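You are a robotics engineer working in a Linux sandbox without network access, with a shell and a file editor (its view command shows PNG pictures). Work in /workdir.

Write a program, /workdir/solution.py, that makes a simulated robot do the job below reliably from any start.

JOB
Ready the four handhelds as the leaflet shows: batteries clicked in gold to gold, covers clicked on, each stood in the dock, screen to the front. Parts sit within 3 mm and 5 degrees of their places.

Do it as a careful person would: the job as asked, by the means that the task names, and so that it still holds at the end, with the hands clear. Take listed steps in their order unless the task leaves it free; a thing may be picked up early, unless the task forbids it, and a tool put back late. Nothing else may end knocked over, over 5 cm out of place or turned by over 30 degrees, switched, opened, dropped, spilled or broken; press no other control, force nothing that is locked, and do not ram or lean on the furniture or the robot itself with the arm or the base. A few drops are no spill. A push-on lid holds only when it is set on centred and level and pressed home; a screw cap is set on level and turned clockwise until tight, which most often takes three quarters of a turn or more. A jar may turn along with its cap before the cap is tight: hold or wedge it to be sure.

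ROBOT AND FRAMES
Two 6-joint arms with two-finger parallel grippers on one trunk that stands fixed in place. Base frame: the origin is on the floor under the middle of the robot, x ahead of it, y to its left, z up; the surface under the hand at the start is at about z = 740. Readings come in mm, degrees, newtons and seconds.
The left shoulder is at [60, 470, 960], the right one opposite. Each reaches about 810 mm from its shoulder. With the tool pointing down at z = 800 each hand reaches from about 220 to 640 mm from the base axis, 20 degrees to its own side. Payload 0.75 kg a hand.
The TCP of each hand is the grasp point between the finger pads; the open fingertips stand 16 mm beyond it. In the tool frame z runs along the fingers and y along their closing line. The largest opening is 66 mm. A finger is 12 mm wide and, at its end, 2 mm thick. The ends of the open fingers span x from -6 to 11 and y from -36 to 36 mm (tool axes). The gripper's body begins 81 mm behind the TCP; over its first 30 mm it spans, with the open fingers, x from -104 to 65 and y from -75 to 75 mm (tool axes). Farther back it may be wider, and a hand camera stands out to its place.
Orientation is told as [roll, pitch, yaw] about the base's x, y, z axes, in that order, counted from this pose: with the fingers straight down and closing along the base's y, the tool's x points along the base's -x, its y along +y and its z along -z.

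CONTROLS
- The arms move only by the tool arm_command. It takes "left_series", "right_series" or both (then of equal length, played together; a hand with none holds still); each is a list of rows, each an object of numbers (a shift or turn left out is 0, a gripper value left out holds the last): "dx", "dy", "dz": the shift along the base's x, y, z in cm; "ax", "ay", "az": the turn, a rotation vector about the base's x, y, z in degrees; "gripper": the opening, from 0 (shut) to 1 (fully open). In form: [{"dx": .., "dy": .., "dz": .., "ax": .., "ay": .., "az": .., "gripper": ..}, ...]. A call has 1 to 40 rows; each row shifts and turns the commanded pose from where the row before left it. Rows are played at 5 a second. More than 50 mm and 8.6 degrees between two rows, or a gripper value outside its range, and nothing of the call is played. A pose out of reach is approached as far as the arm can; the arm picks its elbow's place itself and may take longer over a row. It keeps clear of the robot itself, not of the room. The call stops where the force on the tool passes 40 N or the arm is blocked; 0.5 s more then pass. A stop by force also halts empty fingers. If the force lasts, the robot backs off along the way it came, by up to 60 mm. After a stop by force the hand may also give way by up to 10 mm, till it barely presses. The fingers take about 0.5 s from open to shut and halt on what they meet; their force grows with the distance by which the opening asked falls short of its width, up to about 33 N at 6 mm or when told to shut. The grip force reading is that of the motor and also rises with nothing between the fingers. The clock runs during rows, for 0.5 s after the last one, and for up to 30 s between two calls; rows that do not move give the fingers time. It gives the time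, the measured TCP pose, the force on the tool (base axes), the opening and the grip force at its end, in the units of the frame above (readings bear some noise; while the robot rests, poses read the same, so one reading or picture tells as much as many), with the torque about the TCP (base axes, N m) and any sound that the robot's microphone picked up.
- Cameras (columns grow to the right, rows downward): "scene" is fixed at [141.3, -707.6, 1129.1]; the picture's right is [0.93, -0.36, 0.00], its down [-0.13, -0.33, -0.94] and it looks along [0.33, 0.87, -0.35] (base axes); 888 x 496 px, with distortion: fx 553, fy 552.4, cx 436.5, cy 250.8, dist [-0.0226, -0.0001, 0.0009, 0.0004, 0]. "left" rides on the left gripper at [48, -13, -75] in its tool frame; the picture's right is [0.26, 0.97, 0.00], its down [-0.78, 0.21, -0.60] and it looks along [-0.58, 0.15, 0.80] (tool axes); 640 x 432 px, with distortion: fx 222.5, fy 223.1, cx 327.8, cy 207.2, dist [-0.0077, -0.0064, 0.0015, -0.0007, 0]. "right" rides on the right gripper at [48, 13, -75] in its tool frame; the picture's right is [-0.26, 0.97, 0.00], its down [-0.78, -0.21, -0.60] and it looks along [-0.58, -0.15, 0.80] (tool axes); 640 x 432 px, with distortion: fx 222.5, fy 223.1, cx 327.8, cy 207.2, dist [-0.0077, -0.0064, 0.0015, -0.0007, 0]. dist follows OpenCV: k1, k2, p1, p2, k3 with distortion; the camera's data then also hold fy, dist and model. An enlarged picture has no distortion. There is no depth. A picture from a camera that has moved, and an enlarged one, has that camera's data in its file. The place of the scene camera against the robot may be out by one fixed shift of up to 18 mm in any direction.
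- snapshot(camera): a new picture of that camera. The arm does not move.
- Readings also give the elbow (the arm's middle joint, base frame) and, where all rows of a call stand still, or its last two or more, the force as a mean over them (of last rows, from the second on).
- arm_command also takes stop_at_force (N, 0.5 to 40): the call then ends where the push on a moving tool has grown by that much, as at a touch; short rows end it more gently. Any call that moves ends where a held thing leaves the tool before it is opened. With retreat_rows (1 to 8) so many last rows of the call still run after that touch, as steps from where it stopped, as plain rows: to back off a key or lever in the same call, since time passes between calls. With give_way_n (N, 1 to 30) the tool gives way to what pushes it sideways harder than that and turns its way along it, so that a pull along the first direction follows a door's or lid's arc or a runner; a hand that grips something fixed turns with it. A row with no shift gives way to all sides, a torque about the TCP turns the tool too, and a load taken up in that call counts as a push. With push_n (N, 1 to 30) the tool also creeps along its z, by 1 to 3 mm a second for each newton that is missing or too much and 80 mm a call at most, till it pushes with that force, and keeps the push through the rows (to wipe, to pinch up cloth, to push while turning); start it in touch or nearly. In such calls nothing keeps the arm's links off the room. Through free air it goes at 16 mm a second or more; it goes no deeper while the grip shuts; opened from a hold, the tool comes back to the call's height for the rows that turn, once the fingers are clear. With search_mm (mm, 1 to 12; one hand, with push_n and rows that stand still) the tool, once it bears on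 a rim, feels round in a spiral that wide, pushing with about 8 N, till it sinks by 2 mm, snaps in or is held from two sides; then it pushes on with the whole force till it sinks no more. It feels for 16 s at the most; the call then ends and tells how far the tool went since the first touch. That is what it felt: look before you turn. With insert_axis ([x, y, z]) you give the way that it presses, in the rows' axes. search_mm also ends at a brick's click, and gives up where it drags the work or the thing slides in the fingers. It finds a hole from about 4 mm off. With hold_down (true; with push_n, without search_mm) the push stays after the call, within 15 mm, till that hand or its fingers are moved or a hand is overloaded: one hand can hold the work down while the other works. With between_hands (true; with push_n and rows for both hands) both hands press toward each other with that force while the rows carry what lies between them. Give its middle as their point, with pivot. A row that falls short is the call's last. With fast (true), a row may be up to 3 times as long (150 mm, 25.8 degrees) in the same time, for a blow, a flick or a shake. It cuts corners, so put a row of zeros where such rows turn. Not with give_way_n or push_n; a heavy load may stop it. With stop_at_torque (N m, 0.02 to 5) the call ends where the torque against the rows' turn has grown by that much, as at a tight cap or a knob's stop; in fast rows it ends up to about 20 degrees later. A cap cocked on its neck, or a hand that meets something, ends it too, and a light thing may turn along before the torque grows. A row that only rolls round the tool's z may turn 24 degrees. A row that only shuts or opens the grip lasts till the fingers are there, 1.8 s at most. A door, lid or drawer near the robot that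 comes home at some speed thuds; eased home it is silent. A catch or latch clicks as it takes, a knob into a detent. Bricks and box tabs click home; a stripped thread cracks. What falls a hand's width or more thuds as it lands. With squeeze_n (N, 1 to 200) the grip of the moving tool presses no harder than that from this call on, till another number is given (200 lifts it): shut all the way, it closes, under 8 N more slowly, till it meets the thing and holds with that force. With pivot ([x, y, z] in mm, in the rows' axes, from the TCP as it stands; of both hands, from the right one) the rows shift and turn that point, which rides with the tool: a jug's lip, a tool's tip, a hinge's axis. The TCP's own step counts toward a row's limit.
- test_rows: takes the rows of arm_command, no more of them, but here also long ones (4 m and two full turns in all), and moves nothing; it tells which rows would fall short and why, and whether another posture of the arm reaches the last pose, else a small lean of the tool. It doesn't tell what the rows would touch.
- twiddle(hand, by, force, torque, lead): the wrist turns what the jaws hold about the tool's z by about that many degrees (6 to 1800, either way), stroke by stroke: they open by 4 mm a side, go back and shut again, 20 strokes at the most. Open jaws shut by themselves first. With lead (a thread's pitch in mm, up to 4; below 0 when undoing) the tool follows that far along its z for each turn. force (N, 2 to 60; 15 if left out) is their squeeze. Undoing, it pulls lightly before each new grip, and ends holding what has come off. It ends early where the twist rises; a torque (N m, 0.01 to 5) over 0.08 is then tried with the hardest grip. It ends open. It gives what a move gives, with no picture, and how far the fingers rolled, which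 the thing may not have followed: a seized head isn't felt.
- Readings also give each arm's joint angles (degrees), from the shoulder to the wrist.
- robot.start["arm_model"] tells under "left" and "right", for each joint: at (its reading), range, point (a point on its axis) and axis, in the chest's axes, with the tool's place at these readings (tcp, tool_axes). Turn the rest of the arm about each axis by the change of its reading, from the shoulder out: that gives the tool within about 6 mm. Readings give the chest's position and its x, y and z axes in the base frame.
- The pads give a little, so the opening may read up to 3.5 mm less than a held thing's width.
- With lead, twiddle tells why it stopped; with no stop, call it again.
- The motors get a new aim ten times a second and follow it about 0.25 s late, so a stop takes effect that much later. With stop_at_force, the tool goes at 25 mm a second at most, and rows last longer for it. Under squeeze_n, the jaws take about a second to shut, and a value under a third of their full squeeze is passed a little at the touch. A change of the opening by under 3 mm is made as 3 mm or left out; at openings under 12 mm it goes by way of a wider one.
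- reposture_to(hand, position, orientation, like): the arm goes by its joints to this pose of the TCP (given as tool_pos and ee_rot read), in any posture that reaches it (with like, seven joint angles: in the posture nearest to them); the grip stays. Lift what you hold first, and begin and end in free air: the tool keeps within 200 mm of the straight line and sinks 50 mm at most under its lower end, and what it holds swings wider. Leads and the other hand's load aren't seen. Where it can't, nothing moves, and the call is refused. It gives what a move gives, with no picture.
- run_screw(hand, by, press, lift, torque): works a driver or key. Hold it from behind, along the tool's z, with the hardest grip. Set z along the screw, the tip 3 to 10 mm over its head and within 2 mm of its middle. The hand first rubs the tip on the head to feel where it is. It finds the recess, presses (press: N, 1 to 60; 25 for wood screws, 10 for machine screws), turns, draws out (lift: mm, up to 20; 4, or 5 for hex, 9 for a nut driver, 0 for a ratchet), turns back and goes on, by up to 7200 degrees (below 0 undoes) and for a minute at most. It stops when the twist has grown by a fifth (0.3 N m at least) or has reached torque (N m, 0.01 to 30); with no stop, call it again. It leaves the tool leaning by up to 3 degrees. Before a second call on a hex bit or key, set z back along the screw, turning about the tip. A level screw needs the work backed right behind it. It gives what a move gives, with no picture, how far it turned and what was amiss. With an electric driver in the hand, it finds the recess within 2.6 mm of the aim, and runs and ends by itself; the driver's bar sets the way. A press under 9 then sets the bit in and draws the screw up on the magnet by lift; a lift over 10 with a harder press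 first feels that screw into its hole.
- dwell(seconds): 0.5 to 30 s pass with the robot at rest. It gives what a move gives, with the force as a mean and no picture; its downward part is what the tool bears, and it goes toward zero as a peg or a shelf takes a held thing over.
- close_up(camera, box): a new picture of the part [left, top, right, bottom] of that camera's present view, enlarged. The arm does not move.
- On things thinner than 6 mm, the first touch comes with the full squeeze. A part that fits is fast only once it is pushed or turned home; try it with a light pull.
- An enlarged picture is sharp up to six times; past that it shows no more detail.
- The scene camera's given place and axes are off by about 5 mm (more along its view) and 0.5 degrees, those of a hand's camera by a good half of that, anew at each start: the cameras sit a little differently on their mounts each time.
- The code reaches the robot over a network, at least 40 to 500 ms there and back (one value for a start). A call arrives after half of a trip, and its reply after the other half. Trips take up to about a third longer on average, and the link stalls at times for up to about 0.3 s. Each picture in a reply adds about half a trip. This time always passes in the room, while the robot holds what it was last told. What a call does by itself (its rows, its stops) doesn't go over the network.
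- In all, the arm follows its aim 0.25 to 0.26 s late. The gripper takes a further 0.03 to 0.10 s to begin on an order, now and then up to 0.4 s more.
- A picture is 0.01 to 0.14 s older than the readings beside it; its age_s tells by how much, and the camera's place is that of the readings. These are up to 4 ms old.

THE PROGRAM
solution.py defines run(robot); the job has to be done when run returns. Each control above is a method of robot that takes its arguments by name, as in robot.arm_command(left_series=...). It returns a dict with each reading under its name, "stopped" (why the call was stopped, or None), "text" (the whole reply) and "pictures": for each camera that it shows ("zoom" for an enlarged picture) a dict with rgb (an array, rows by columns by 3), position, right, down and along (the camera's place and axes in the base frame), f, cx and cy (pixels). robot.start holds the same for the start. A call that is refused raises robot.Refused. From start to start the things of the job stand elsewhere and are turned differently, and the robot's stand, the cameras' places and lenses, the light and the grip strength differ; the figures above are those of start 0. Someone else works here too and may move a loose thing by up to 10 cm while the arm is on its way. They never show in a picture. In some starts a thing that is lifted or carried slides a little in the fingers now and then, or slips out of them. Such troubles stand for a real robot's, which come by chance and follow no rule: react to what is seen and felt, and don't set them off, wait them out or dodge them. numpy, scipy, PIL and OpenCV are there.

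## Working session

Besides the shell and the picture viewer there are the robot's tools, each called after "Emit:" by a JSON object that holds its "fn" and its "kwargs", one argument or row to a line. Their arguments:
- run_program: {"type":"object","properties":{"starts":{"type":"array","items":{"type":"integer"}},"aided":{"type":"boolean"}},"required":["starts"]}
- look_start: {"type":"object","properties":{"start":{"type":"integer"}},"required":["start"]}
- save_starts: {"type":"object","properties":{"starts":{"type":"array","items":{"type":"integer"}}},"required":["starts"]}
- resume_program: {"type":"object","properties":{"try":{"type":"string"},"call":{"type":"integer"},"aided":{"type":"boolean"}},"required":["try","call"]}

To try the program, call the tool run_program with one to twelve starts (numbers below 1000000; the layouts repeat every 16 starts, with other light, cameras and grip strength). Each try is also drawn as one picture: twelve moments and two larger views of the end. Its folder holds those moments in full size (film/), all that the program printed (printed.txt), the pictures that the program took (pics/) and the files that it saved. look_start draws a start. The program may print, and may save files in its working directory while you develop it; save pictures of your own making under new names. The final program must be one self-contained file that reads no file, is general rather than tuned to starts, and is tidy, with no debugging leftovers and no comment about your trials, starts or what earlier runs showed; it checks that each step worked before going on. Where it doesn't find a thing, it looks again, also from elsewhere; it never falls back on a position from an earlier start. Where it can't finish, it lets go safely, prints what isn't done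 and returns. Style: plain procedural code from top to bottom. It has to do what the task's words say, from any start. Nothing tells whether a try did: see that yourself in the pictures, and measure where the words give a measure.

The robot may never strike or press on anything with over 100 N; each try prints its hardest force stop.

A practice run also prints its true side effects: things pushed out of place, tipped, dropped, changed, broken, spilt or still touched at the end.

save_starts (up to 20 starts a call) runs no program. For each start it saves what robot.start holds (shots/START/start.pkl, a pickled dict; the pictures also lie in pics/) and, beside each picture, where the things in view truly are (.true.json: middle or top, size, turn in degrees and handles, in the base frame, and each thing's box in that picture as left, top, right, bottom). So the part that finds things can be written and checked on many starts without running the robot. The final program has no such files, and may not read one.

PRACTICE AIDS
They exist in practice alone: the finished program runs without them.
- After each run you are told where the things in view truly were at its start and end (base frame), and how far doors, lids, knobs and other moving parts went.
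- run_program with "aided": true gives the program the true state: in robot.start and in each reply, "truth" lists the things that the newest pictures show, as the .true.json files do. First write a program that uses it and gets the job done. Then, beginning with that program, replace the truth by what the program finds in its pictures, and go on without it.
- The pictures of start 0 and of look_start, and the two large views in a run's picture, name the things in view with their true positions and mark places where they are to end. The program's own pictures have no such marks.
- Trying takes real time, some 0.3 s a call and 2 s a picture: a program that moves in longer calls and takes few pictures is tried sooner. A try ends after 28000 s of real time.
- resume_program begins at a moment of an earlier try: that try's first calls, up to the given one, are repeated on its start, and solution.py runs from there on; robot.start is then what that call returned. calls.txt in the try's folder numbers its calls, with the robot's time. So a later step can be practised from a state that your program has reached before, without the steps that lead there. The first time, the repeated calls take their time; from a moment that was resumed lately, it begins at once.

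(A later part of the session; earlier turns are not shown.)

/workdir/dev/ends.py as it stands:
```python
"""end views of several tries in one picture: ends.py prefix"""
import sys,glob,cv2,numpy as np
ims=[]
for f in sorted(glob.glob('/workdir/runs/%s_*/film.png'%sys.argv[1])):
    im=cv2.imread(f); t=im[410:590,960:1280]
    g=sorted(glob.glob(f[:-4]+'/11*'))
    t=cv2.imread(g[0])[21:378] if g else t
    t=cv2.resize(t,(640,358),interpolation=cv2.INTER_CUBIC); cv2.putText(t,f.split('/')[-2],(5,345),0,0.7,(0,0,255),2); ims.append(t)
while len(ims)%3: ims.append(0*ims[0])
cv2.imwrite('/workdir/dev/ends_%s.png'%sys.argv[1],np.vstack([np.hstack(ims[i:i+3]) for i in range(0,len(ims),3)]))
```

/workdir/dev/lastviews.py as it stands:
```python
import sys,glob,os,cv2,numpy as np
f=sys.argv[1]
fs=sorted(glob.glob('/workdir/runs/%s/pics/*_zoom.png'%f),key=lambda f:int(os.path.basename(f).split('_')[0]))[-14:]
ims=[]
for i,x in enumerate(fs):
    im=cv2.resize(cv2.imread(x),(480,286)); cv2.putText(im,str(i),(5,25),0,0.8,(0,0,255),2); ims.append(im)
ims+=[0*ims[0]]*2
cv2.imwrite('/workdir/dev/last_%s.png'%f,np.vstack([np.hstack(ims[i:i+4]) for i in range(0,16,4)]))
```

View /workdir/dev/last_065_start436.png

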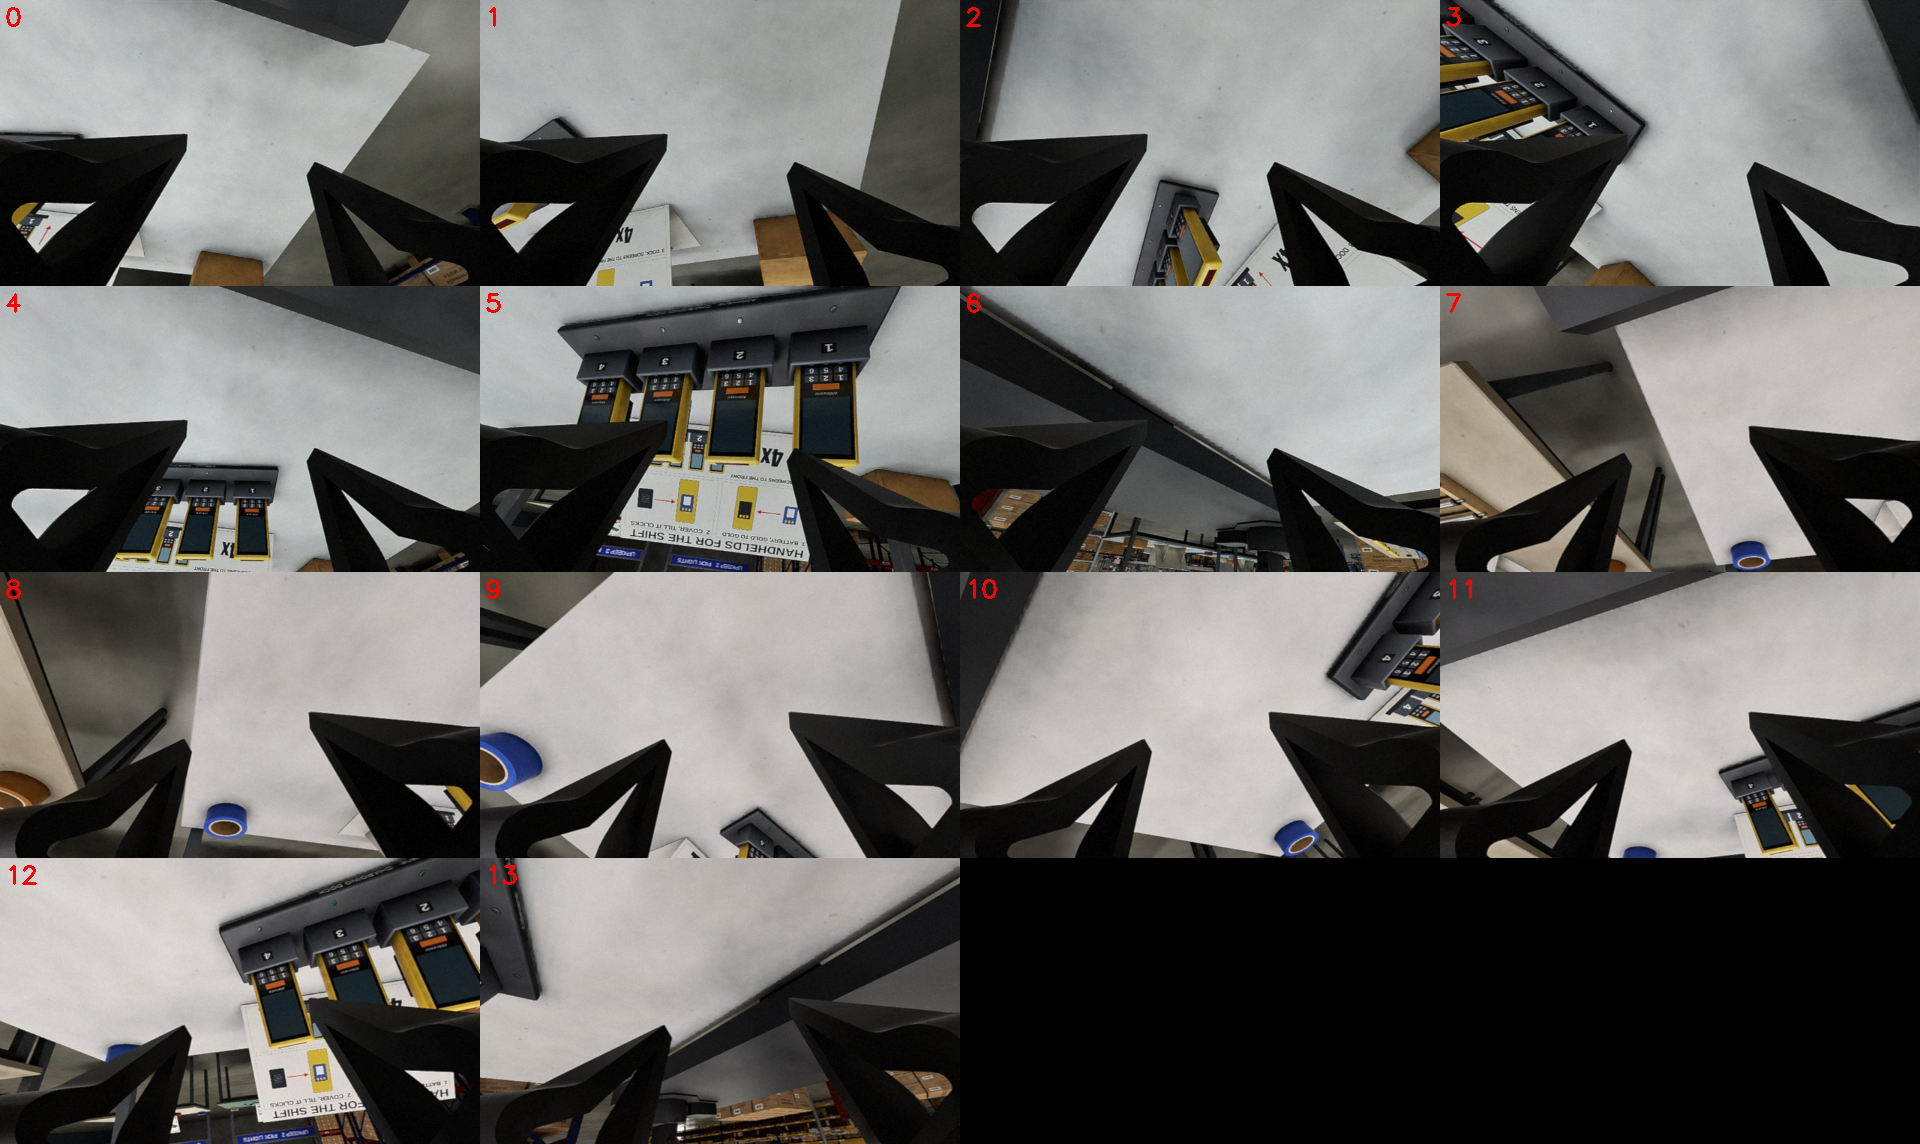

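View /workdir/dev/last_065_start433.png

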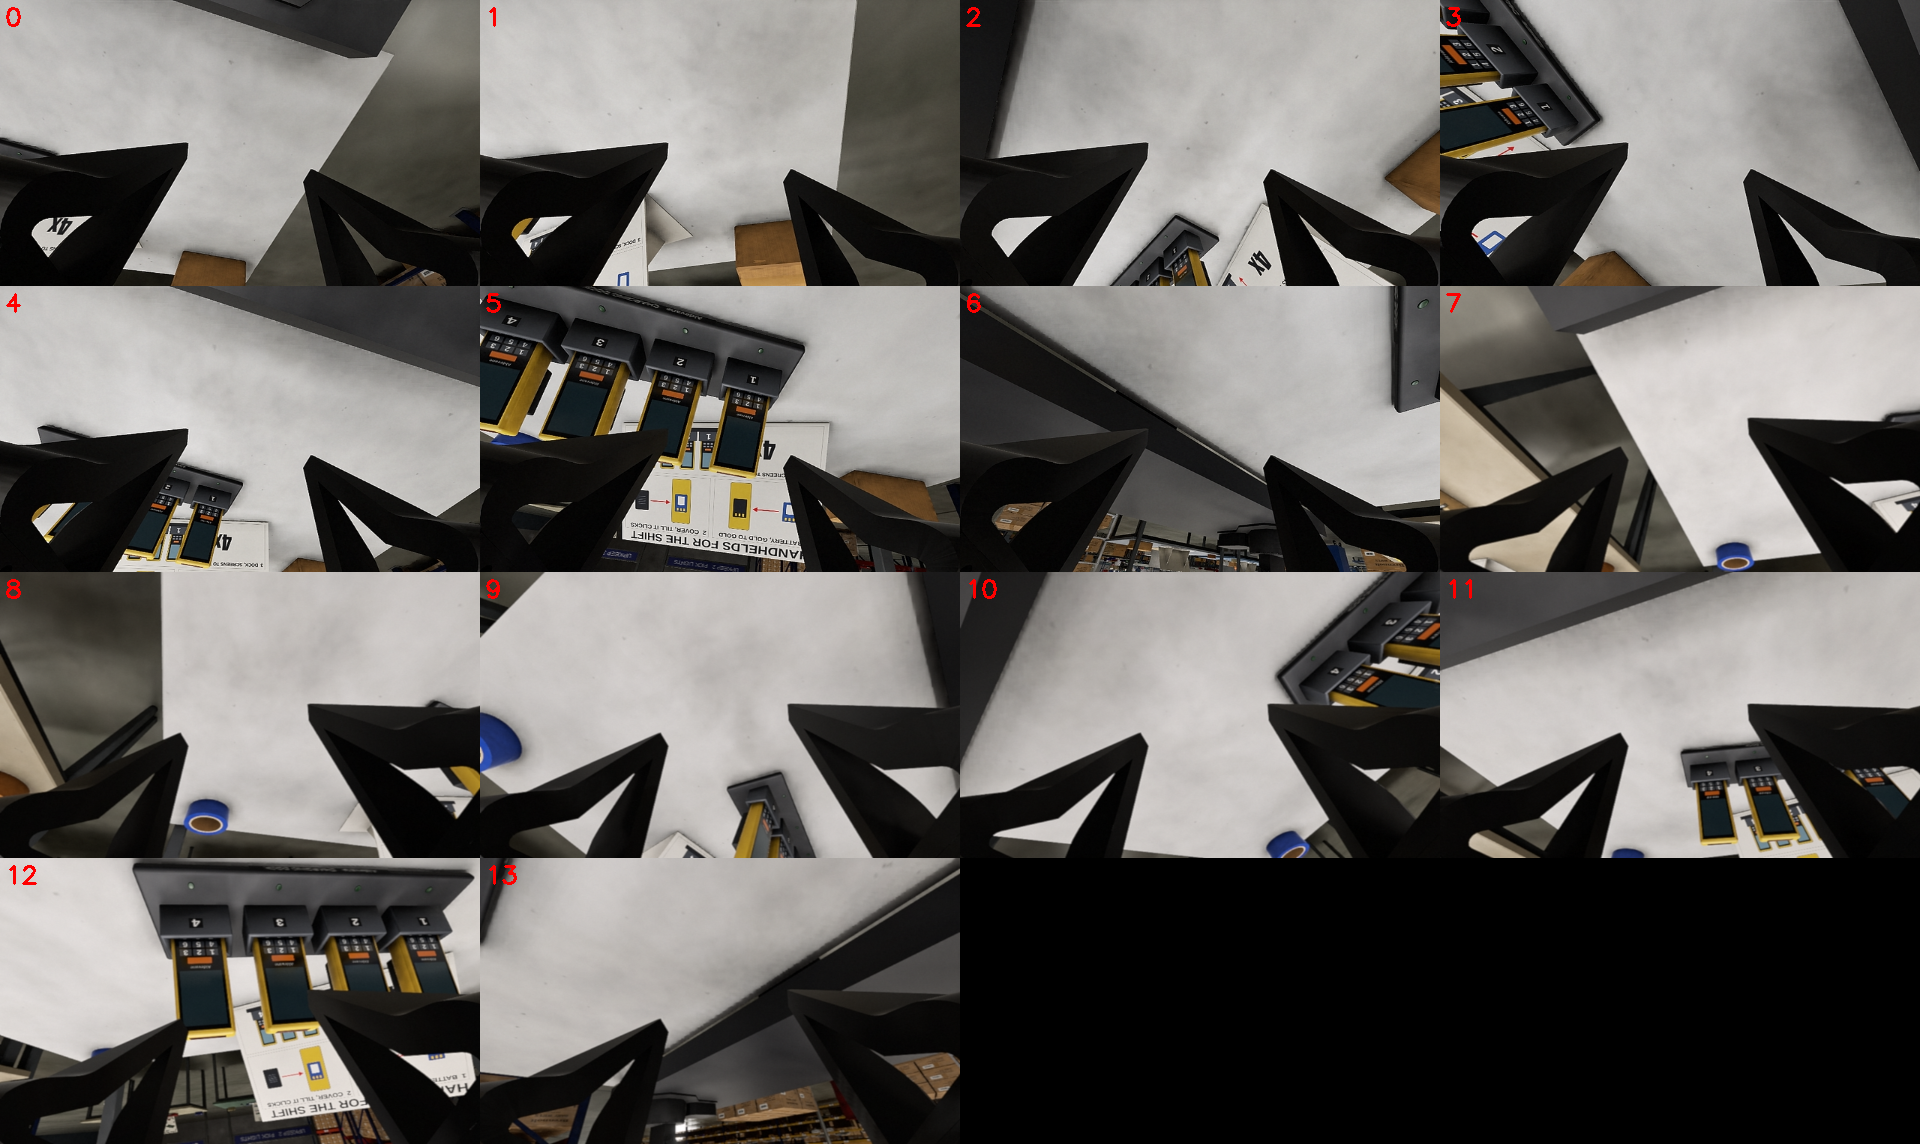

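View /workdir/dev/last_065_start435.png

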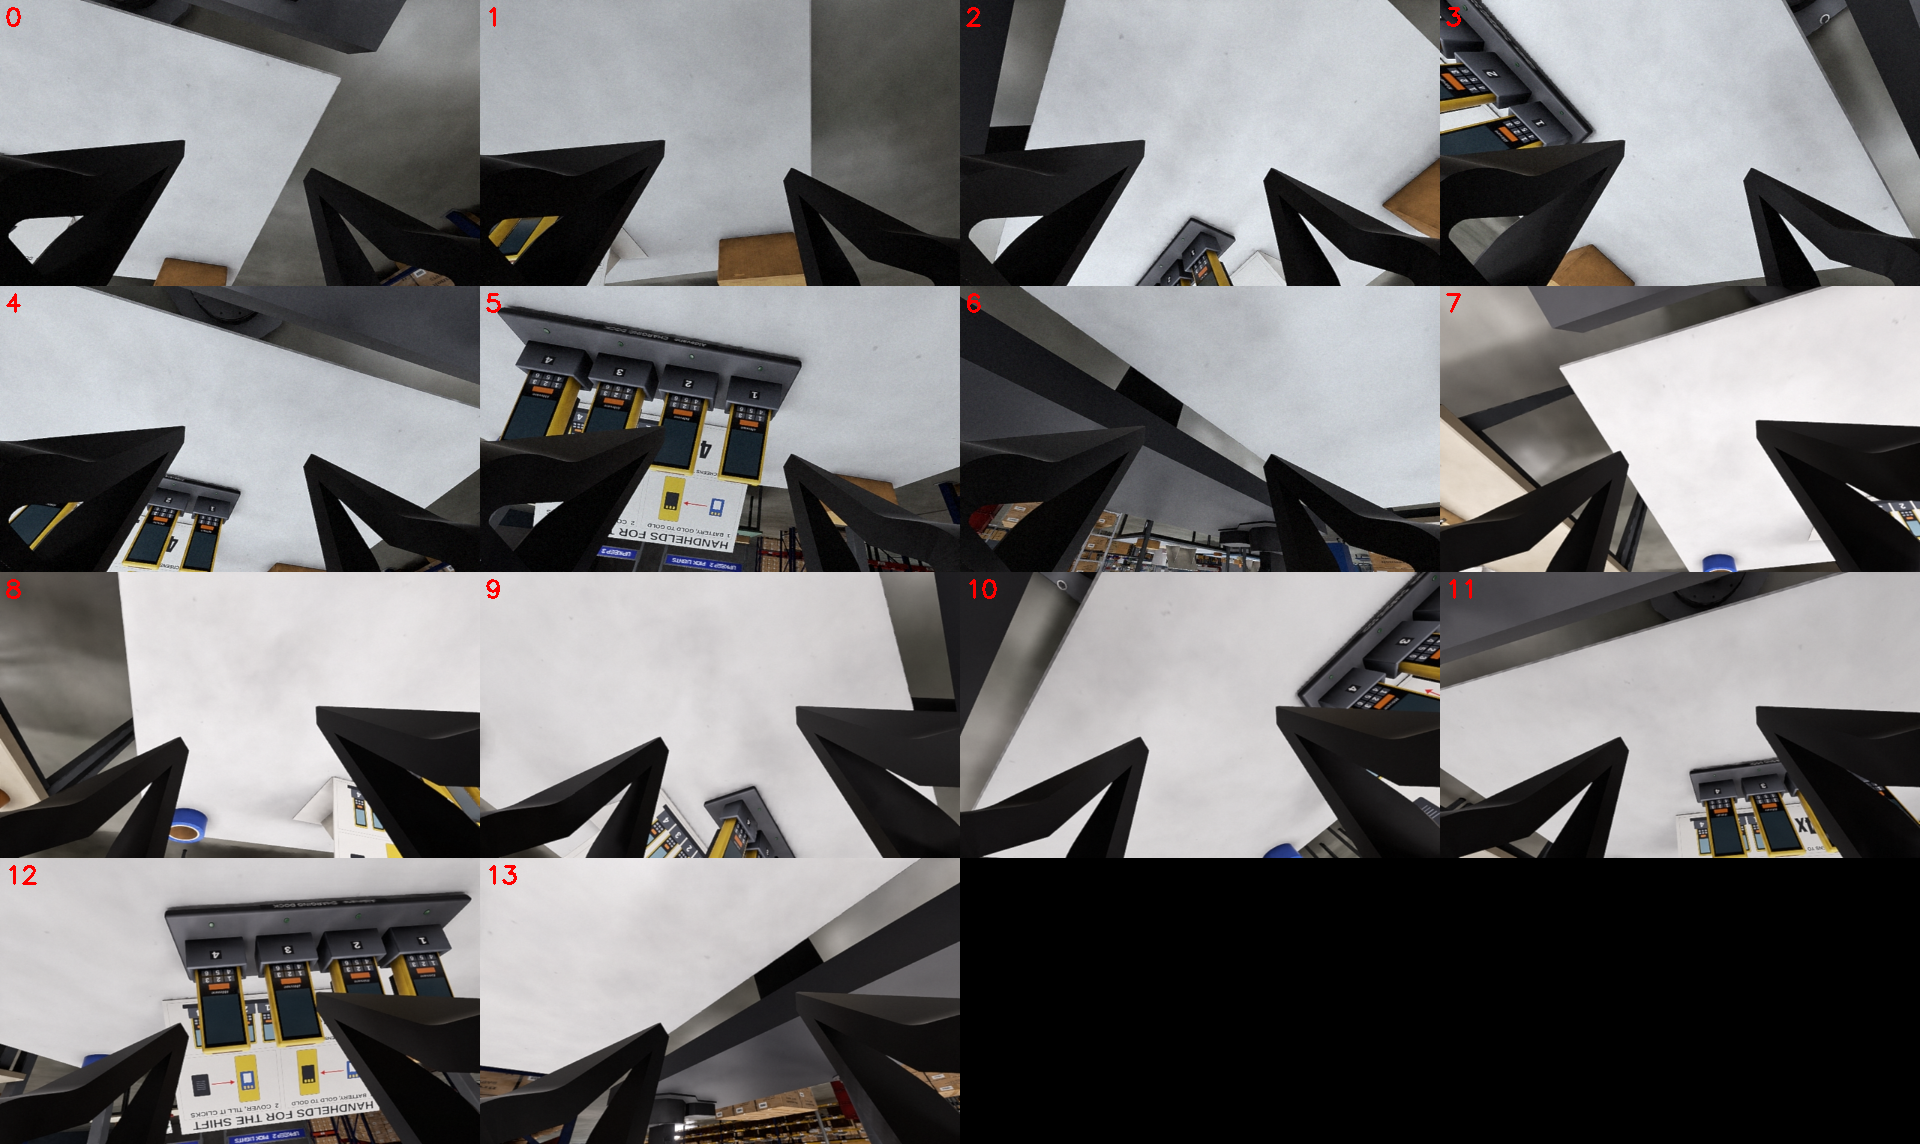

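Emit:
{"fn": "run_program", "kwargs": {
  "starts": [440,441,442,443,444,445,446,447],
  "aided": false
}}

```text
start 440: the program ran to its end; ended at 1492 s after 1076 calls; force stops 0; side effects: none; picture: runs/066_start440/film.png
truly, at the start (base frame, mm): charging dock middle [475.0, -6.0, 771.0], turned -95.0 degrees; handheld middle [299.0, 232.0, 750.0], turned -97.0 degrees; handheld middle [272.0, 91.0, 750.0], turned -70.0 degrees; handheld middle [312.0, -35.0, 750.0], turned -88.0 degrees; handheld middle [264.0, -143.0, 750.0], turned -87.0 degrees; battery middle [316.0, 324.0, 747.0], turned -142.0 degrees; battery cover middle [242.0, -241.0, 746.0], turned -91.0 degrees; battery middle [205.0, 376.0, 747.0], turned 37.0 degrees; battery cover middle [265.0, -356.0, 746.0], turned -100.0 degrees; battery middle [516.0, 252.0, 747.0], turned -174.0 degrees; battery cover middle [416.0, -252.0, 746.0], turned -101.0 degrees; battery middle [409.0, 533.0, 747.0], turned 56.0 degrees; battery cover middle [391.0, -364.0, 746.0], turned -114.0 degrees
truly, at the end (base frame, mm): charging dock middle [475.0, -6.0, 771.0], turned -95.0 degrees; handheld middle [478.0, -139.0, 838.0], turned 85.0 degrees; handheld middle [486.0, -52.0, 838.0], turned 85.0 degrees; handheld middle [501.0, 124.0, 838.0], turned 85.0 degrees; handheld middle [494.0, 37.0, 838.0], turned 85.0 degrees; battery middle [491.0, -140.0, 841.0], turned 85.0 degrees; battery cover middle [511.0, 35.0, 840.0], turned 85.0 degrees; battery middle [507.0, 35.0, 841.0], turned 85.0 degrees; battery cover middle [503.0, -54.0, 840.0], turned -95.0 degrees; battery middle [515.0, 123.0, 841.0], turned 85.0 degrees; battery cover middle [495.0, -141.0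, 840.0], turned -95.0 degrees; battery middle [499.0, -53.0, 841.0], turned 85.0 degrees; battery cover middle [519.0, 123.0, 840.0], turned 85.0 degrees
Looking the table over again: the cover is not where it was.

start 441: the program ran to its end; ended at 1457 s after 966 calls; force stops 0; side effects: none; picture: runs/066_start441/film.png
truly, at the start (base frame, mm): charging dock middle [513.0, -15.0, 771.0], turned -83.0 degrees; handheld middle [318.0, 117.0, 750.0], turned -101.0 degrees; handheld middle [343.0, 23.0, 750.0], turned -88.0 degrees; handheld middle [307.0, -63.0, 750.0], turned -99.0 degrees; handheld middle [303.0, -180.0, 750.0], turned -101.0 degrees; battery middle [255.0, 221.0, 747.0], turned 172.0 degrees; battery cover middle [302.0, -280.0, 746.0], turned 83.0 degrees; battery middle [369.0, 221.0, 747.0], turned 167.0 degrees; battery cover middle [282.0, -401.0, 746.0], turned -56.0 degrees; battery middle [514.0, 273.0, 747.0], turned -63.0 degrees; battery cover middle [556.0, -276.0, 746.0], turned -164.0 degrees; battery middle [380.0, 355.0, 747.0], turned 99.0 degrees; battery cover middle [510.0, -433.0, 746.0], turned -85.0 degrees
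truly, at the end (base frame, mm): charging dock middle [513.0, -15.0, 771.0], turned -83.0 degrees; handheld middle [534.0, -56.0, 838.0], turned 97.0 degrees; handheld middle [545.0, -144.0, 838.0], turned 97.0 degrees; handheld middle [522.0, 31.0, 838.0], turned 97.0 degrees; handheld middle [511.0, 119.0, 838.0], turned 97.0 degrees; battery middle [558.0, -142.0, 841.0], turned 97.0 degrees; battery cover middle [551.0, -53.0, 840.0], turned 97.0 degrees; battery middle [524.0, 120.0, 841.0], turned 97.0 degrees; battery cover middle [562.0, -142.0, 840.0], turned -83.0 degrees; battery middle [535.0, 32.0, 841.0], turned 97.0 degrees; battery middle [547.0, -54.0, 841.0], turned 97.0 degrees; battery cover middle [528.0, 121.0, 840.0], turned -83.0 degrees

start 442: the program ran to its end; ended at 1453 s after 1070 calls; force stops 0; side effects: none; picture: runs/066_start442/film.png
truly, at the start (base frame, mm): charging dock middle [517.0, -97.0, 771.0], turned -84.0 degrees; handheld middle [308.0, 69.0, 750.0], turned -88.0 degrees; handheld middle [350.0, -38.0, 750.0], turned -81.0 degrees; handheld middle [351.0, -133.0, 750.0], turned -88.0 degrees; handheld middle [298.0, -214.0, 750.0], turned -85.0 degrees; battery middle [384.0, 371.0, 747.0], turned 3.0 degrees; battery cover middle [289.0, -296.0, 746.0], turned -102.0 degrees; battery middle [617.0, 251.0, 747.0], turned -15.0 degrees; battery cover middle [322.0, -388.0, 746.0], turned -107.0 degrees; battery middle [433.0, 176.0, 747.0], turned -137.0 degrees; battery cover middle [570.0, -354.0, 746.0], turned -79.0 degrees; battery middle [271.0, 200.0, 747.0], turned 156.0 degrees; battery cover middle [471.0, -484.0, 746.0], turned -105.0 degrees
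truly, at the end (base frame, mm): charging dock middle [517.0, -97.0, 771.0], turned -84.0 degrees; handheld middle [545.0, -227.0, 838.0], turned 96.0 degrees; handheld middle [518.0, 36.0, 838.0], turned 96.0 degrees; handheld middle [536.0, -139.0, 838.0], turned 96.0 degrees; handheld middle [527.0, -52.0, 838.0], turned 96.0 degrees; battery middle [541.0, -51.0, 841.0], turned 96.0 degrees; battery cover middle [536.0, 38.0, 840.0], turned -84.0 degrees; battery middle [549.0, -138.0, 841.0], turned 96.0 degrees; battery cover middle [545.0, -51.0, 840.0], turned 96.0 degrees; battery middle [558.0, -226.0, 841.0], turned 96.0 degrees; battery cover middle [562.0, -225.0, 840.0], turned 96.0 degrees; battery middle [532.0, 38.0, 841.0], turned 96.0 degrees; battery cover middle [553.0, -137.0, 840.0], turned -84.0 degrees
Looking the table over again: the cover is not where it was.

start 443: the program ran to its end; ended at 1303 s after 980 calls; force stops 0; side effects: none; picture: runs/066_start443/film.png
truly, at the start (base frame, mm): charging dock middle [539.0, 2.0, 771.0], turned -103.0 degrees; handheld middle [337.0, 159.0, 750.0], turned -91.0 degrees; handheld middle [326.0, 79.0, 750.0], turned -89.0 degrees; handheld middle [305.0, -32.0, 750.0], turned -82.0 degrees; handheld middle [352.0, -118.0, 750.0], turned -90.0 degrees; battery middle [387.0, 519.0, 747.0], turned -71.0 degrees; battery cover middle [307.0, -229.0, 746.0], turned -83.0 degrees; battery middle [359.0, 377.0, 747.0], turned -90.0 degrees; battery cover middle [279.0, -359.0, 746.0], turned -98.0 degrees; battery middle [487.0, 345.0, 747.0], turned 139.0 degrees; battery cover middle [455.0, -252.0, 746.0], turned -78.0 degrees; battery middle [456.0, 261.0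, 747.0], turned 25.0 degrees; battery cover middle [371.0, -343.0, 746.0], turned 39.0 degrees
truly, at the end (base frame, mm): charging dock middle [539.0, 2.0, 771.0], turned -103.0 degrees; handheld middle [525.0, -131.0, 838.0], turned 77.0 degrees; handheld middle [544.0, -44.0, 838.0], turned 77.0 degrees; handheld middle [563.0, 42.0, 838.0], turned 77.0 degrees; handheld middle [582.0, 127.0, 838.0], turned 77.0 degrees; battery middle [557.0, -47.0, 841.0], turned 77.0 degrees; battery cover middle [561.0, -48.0, 840.0], turned -103.0 degrees; battery middle [538.0, -134.0, 841.0], turned 77.0 degrees; battery cover middle [599.0, 124.0, 840.0], turned -103.0 degrees; battery cover middle [580.0, 38.0, 840.0], turned -103.0 degrees; battery middle [595.0, 124.0, 841.0], turned 77.0 degrees; battery cover middle [542.0, -135.0, 840.0], turned 77.0 degrees

start 444: the program ran to its end; ended at 1511 s after 1088 calls; force stops 0; side effects: none; picture: runs/066_start444/film.png
truly, at the start (base frame, mm): charging dock middle [643.0, 102.0, 771.0], turned -102.0 degrees; handheld middle [432.0, 270.0, 750.0], turned -80.0 degrees; handheld middle [450.0, 170.0, 750.0], turned -80.0 degrees; handheld middle [428.0, 69.0, 750.0], turned -90.0 degrees; handheld middle [411.0, -49.0, 750.0], turned -114.0 degrees; battery middle [460.0, 608.0, 747.0], turned 71.0 degrees; battery cover middle [419.0, -161.0, 746.0], turned -94.0 degrees; battery middle [360.0, 589.0, 747.0], turned 50.0 degrees; battery cover middle [428.0, -270.0, 746.0], turned -110.0 degrees; battery middle [675.0, 344.0, 747.0], turned -107.0 degrees; battery cover middle [643.0, -180.0, 746.0], turned 38.0 degrees; battery middle [558.0, 417.0, 747.0], turned 23.0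 degrees; battery cover middle [622.0, -276.0, 746.0], turned -66.0 degrees
truly, at the end (base frame, mm): charging dock middle [643.0, 102.0, 771.0], turned -102.0 degrees; handheld middle [649.0, 56.0, 838.0], turned 78.0 degrees; handheld middle [631.0, -31.0, 838.0], turned 78.0 degrees; handheld middle [667.0, 142.0, 838.0], turned 78.0 degrees; handheld middle [685.0, 228.0, 838.0], turned 78.0 degrees; battery middle [680.0, 140.0, 841.0], turned 78.0 degrees; battery cover middle [648.0, -34.0, 840.0], turned -102.0 degrees; battery middle [662.0, 53.0, 841.0], turned 78.0 degrees; battery cover middle [666.0, 53.0, 840.0], turned -102.0 degrees; battery middle [698.0, 225.0, 841.0], turned 78.0 degrees; battery cover middle [684.0, 139.0, 840.0], turned 78.0 degrees; battery middle [644.0, -33.0, 841.0], turned 78.0 degrees; battery cover middle [702.0, 225.0, 840.0], turned 78.0 degrees

start 445: the program ran to its end; ended at 1127 s after 1005 calls; force stops 0; side effects: none; picture: runs/066_start445/film.png
truly, at the start (base frame, mm): charging dock middle [593.0, -52.0, 771.0], turned -94.0 degrees; handheld middle [377.0, 164.0, 750.0], turned -93.0 degrees; handheld middle [392.0, 33.0, 750.0], turned 91.0 degrees; handheld middle [396.0, -72.0, 750.0], turned -89.0 degrees; handheld middle [375.0, -183.0, 750.0], turned -73.0 degrees; battery middle [406.0, 411.0, 747.0], turned -113.0 degrees; battery cover middle [329.0, -302.0, 746.0], turned -15.0 degrees; battery middle [323.0, 402.0, 747.0], turned -155.0 degrees; battery cover middle [382.0, -438.0, 746.0], turned -83.0 degrees; battery middle [386.0, 246.0, 747.0], turned 170.0 degrees; battery cover middle [524.0, -287.0, 746.0], turned -85.0 degrees; battery middle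 [618.0, 336.0, 747.0], turned -3.0 degrees; battery cover middle [595.0, -394.0, 746.0], turned -112.0 degrees
truly, at the end (base frame, mm): charging dock middle [593.0, -52.0, 771.0], turned -94.0 degrees; handheld middle [599.0, -185.0, 838.0], turned 86.0 degrees; handheld middle [605.0, -98.0, 838.0], turned 86.0 degrees; handheld middle [618.0, 78.0, 838.0], turned 86.0 degrees; handheld middle [612.0, -9.0, 838.0], turned 86.0 degrees; battery middle [618.0, -99.0, 841.0], turned 86.0 degrees; battery cover middle [629.0, -10.0, 840.0], turned 86.0 degrees; battery middle [631.0, 77.0, 841.0], turned 86.0 degrees; battery middle [612.0, -186.0, 841.0], turned 86.0 degrees; battery cover middle [635.0, 77.0, 840.0], turned -94.0 degrees; battery middle [625.0, -10.0, 841.0], turned 86.0 degrees; battery cover middle [622.0, -99.0, 840.0], turned -94.0 degrees

start 446: the program ran to its end; ended at 1324 s after 1119 calls; force stops 0; side effects: none; picture: runs/066_start446/film.png
truly, at the start (base frame, mm): charging dock middle [485.0, 69.0, 771.0], turned -91.0 degrees; handheld middle [321.0, 301.0, 750.0], turned -121.0 degrees; handheld middle [302.0, 140.0, 750.0], turned -104.0 degrees; handheld middle [335.0, 12.0, 750.0], turned -95.0 degrees; handheld middle [321.0, -67.0, 750.0], turned -90.0 degrees; battery middle [364.0, 463.0, 747.0], turned -118.0 degrees; battery cover middle [250.0, -160.0, 746.0], turned 49.0 degrees; battery middle [280.0, 476.0, 747.0], turned 24.0 degrees; battery cover middle [395.0, -367.0, 746.0], turned -90.0 degrees; battery middle [591.0, 326.0, 747.0], turned 162.0 degrees; battery cover middle [474.0, -249.0, 746.0], turned -80.0 degrees; battery middle [483.0, 387.0, 747.0], turned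 16.0 degrees; battery cover middle [372.0, -279.0, 746.0], turned -93.0 degrees; leaflet middle [699.0, 21.0, 873.0], turned -97.0 degrees
truly, at the end (base frame, mm): charging dock middle [485.0, 69.0, 771.0], turned -91.0 degrees; handheld middle [499.0, 25.0, 838.0], turned 89.0 degrees; handheld middle [498.0, -64.0, 838.0], turned 89.0 degrees; handheld middle [500.0, 112.0, 838.0], turned 89.0 degrees; handheld middle [502.0, 201.0, 838.0], turned 89.0 degrees; battery middle [512.0, 24.0, 841.0], turned 89.0 degrees; battery cover middle [517.0, 24.0, 840.0], turned 89.0 degrees; battery middle [515.0, 200.0, 841.0], turned 89.0 degrees; battery cover middle [518.0, 112.0, 840.0], turned -91.0 degrees; battery middle [514.0, 112.0, 841.0], turned 89.0 degrees; battery cover middle [519.0, 200.0, 840.0], turned -91.0 degrees; battery cover middle [515.0, -64.0, 840.0], turned 89.0 degrees
Looking the table over again: the cover is not where it was.

start 447: the program ran to its end; ended at 1101 s after 903 calls; force stops 0; side effects: none; picture: runs/066_start447/film.png
truly, at the start (base frame, mm): charging dock middle [490.0, -78.0, 771.0], turned -86.0 degrees; handheld middle [331.0, 121.0, 750.0], turned -98.0 degrees; handheld middle [311.0, 27.0, 750.0], turned -92.0 degrees; handheld middle [299.0, -62.0, 750.0], turned -82.0 degrees; handheld middle [262.0, -178.0, 750.0], turned -87.0 degrees; battery middle [475.0, 175.0, 747.0], turned -43.0 degrees; battery cover middle [261.0, -278.0, 746.0], turned -99.0 degrees; battery middle [303.0, 390.0, 747.0], turned 138.0 degrees; battery cover middle [231.0, -397.0, 746.0], turned 130.0 degrees; battery middle [299.0, 277.0, 747.0], turned 14.0 degrees; battery cover middle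 [358.0, -311.0, 746.0], turned 118.0 degrees; battery middle [622.0, 292.0, 747.0], turned -178.0 degrees; battery cover middle [478.0, -402.0, 746.0], turned -79.0 degrees; leaflet middle [709.0, -68.0, 873.0], turned -88.0 degrees
truly, at the end (base frame, mm): charging dock middle [490.0, -78.0, 771.0], turned -86.0 degrees; handheld middle [508.0, -121.0, 838.0], turned 94.0 degrees; handheld middle [515.0, -209.0, 838.0], turned 94.0 degrees; handheld middle [495.0, 55.0, 838.0], turned 94.0 degrees; handheld middle [502.0, -33.0, 838.0], turned 94.0 degrees; battery middle [521.0, -120.0, 841.0], turned 94.0 degrees; battery cover middle [532.0, -207.0, 840.0], turned -86.0 degrees; battery middle [508.0, 56.0, 841.0], turned 94.0 degrees; battery middle [528.0, -208.0, 841.0], turned 94.0 degrees; battery cover middle [512.0, 57.0, 840.0], turned 94.0 degrees; battery middle [515.0, -32.0, 841.0], turned 94.0 degrees; battery cover middle [519.0, -32.0, 840.0], turned -86.0 degrees
```

```bash
cd /workdir && python3 dev/ends.py 066; grep -H . runs/066_*/printed.txt; for s in 441 445 447; do python3 dev/lastviews.py 066_start$s; done; cmp solution.py runs/066_start447/solution.py && echo same
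```

```text
runs/066_start440/printed.txt:Looking the table over again: the cover is not where it was.
runs/066_start442/printed.txt:Looking the table over again: the cover is not where it was.
runs/066_start446/printed.txt:Looking the table over again: the cover is not where it was.
same
```

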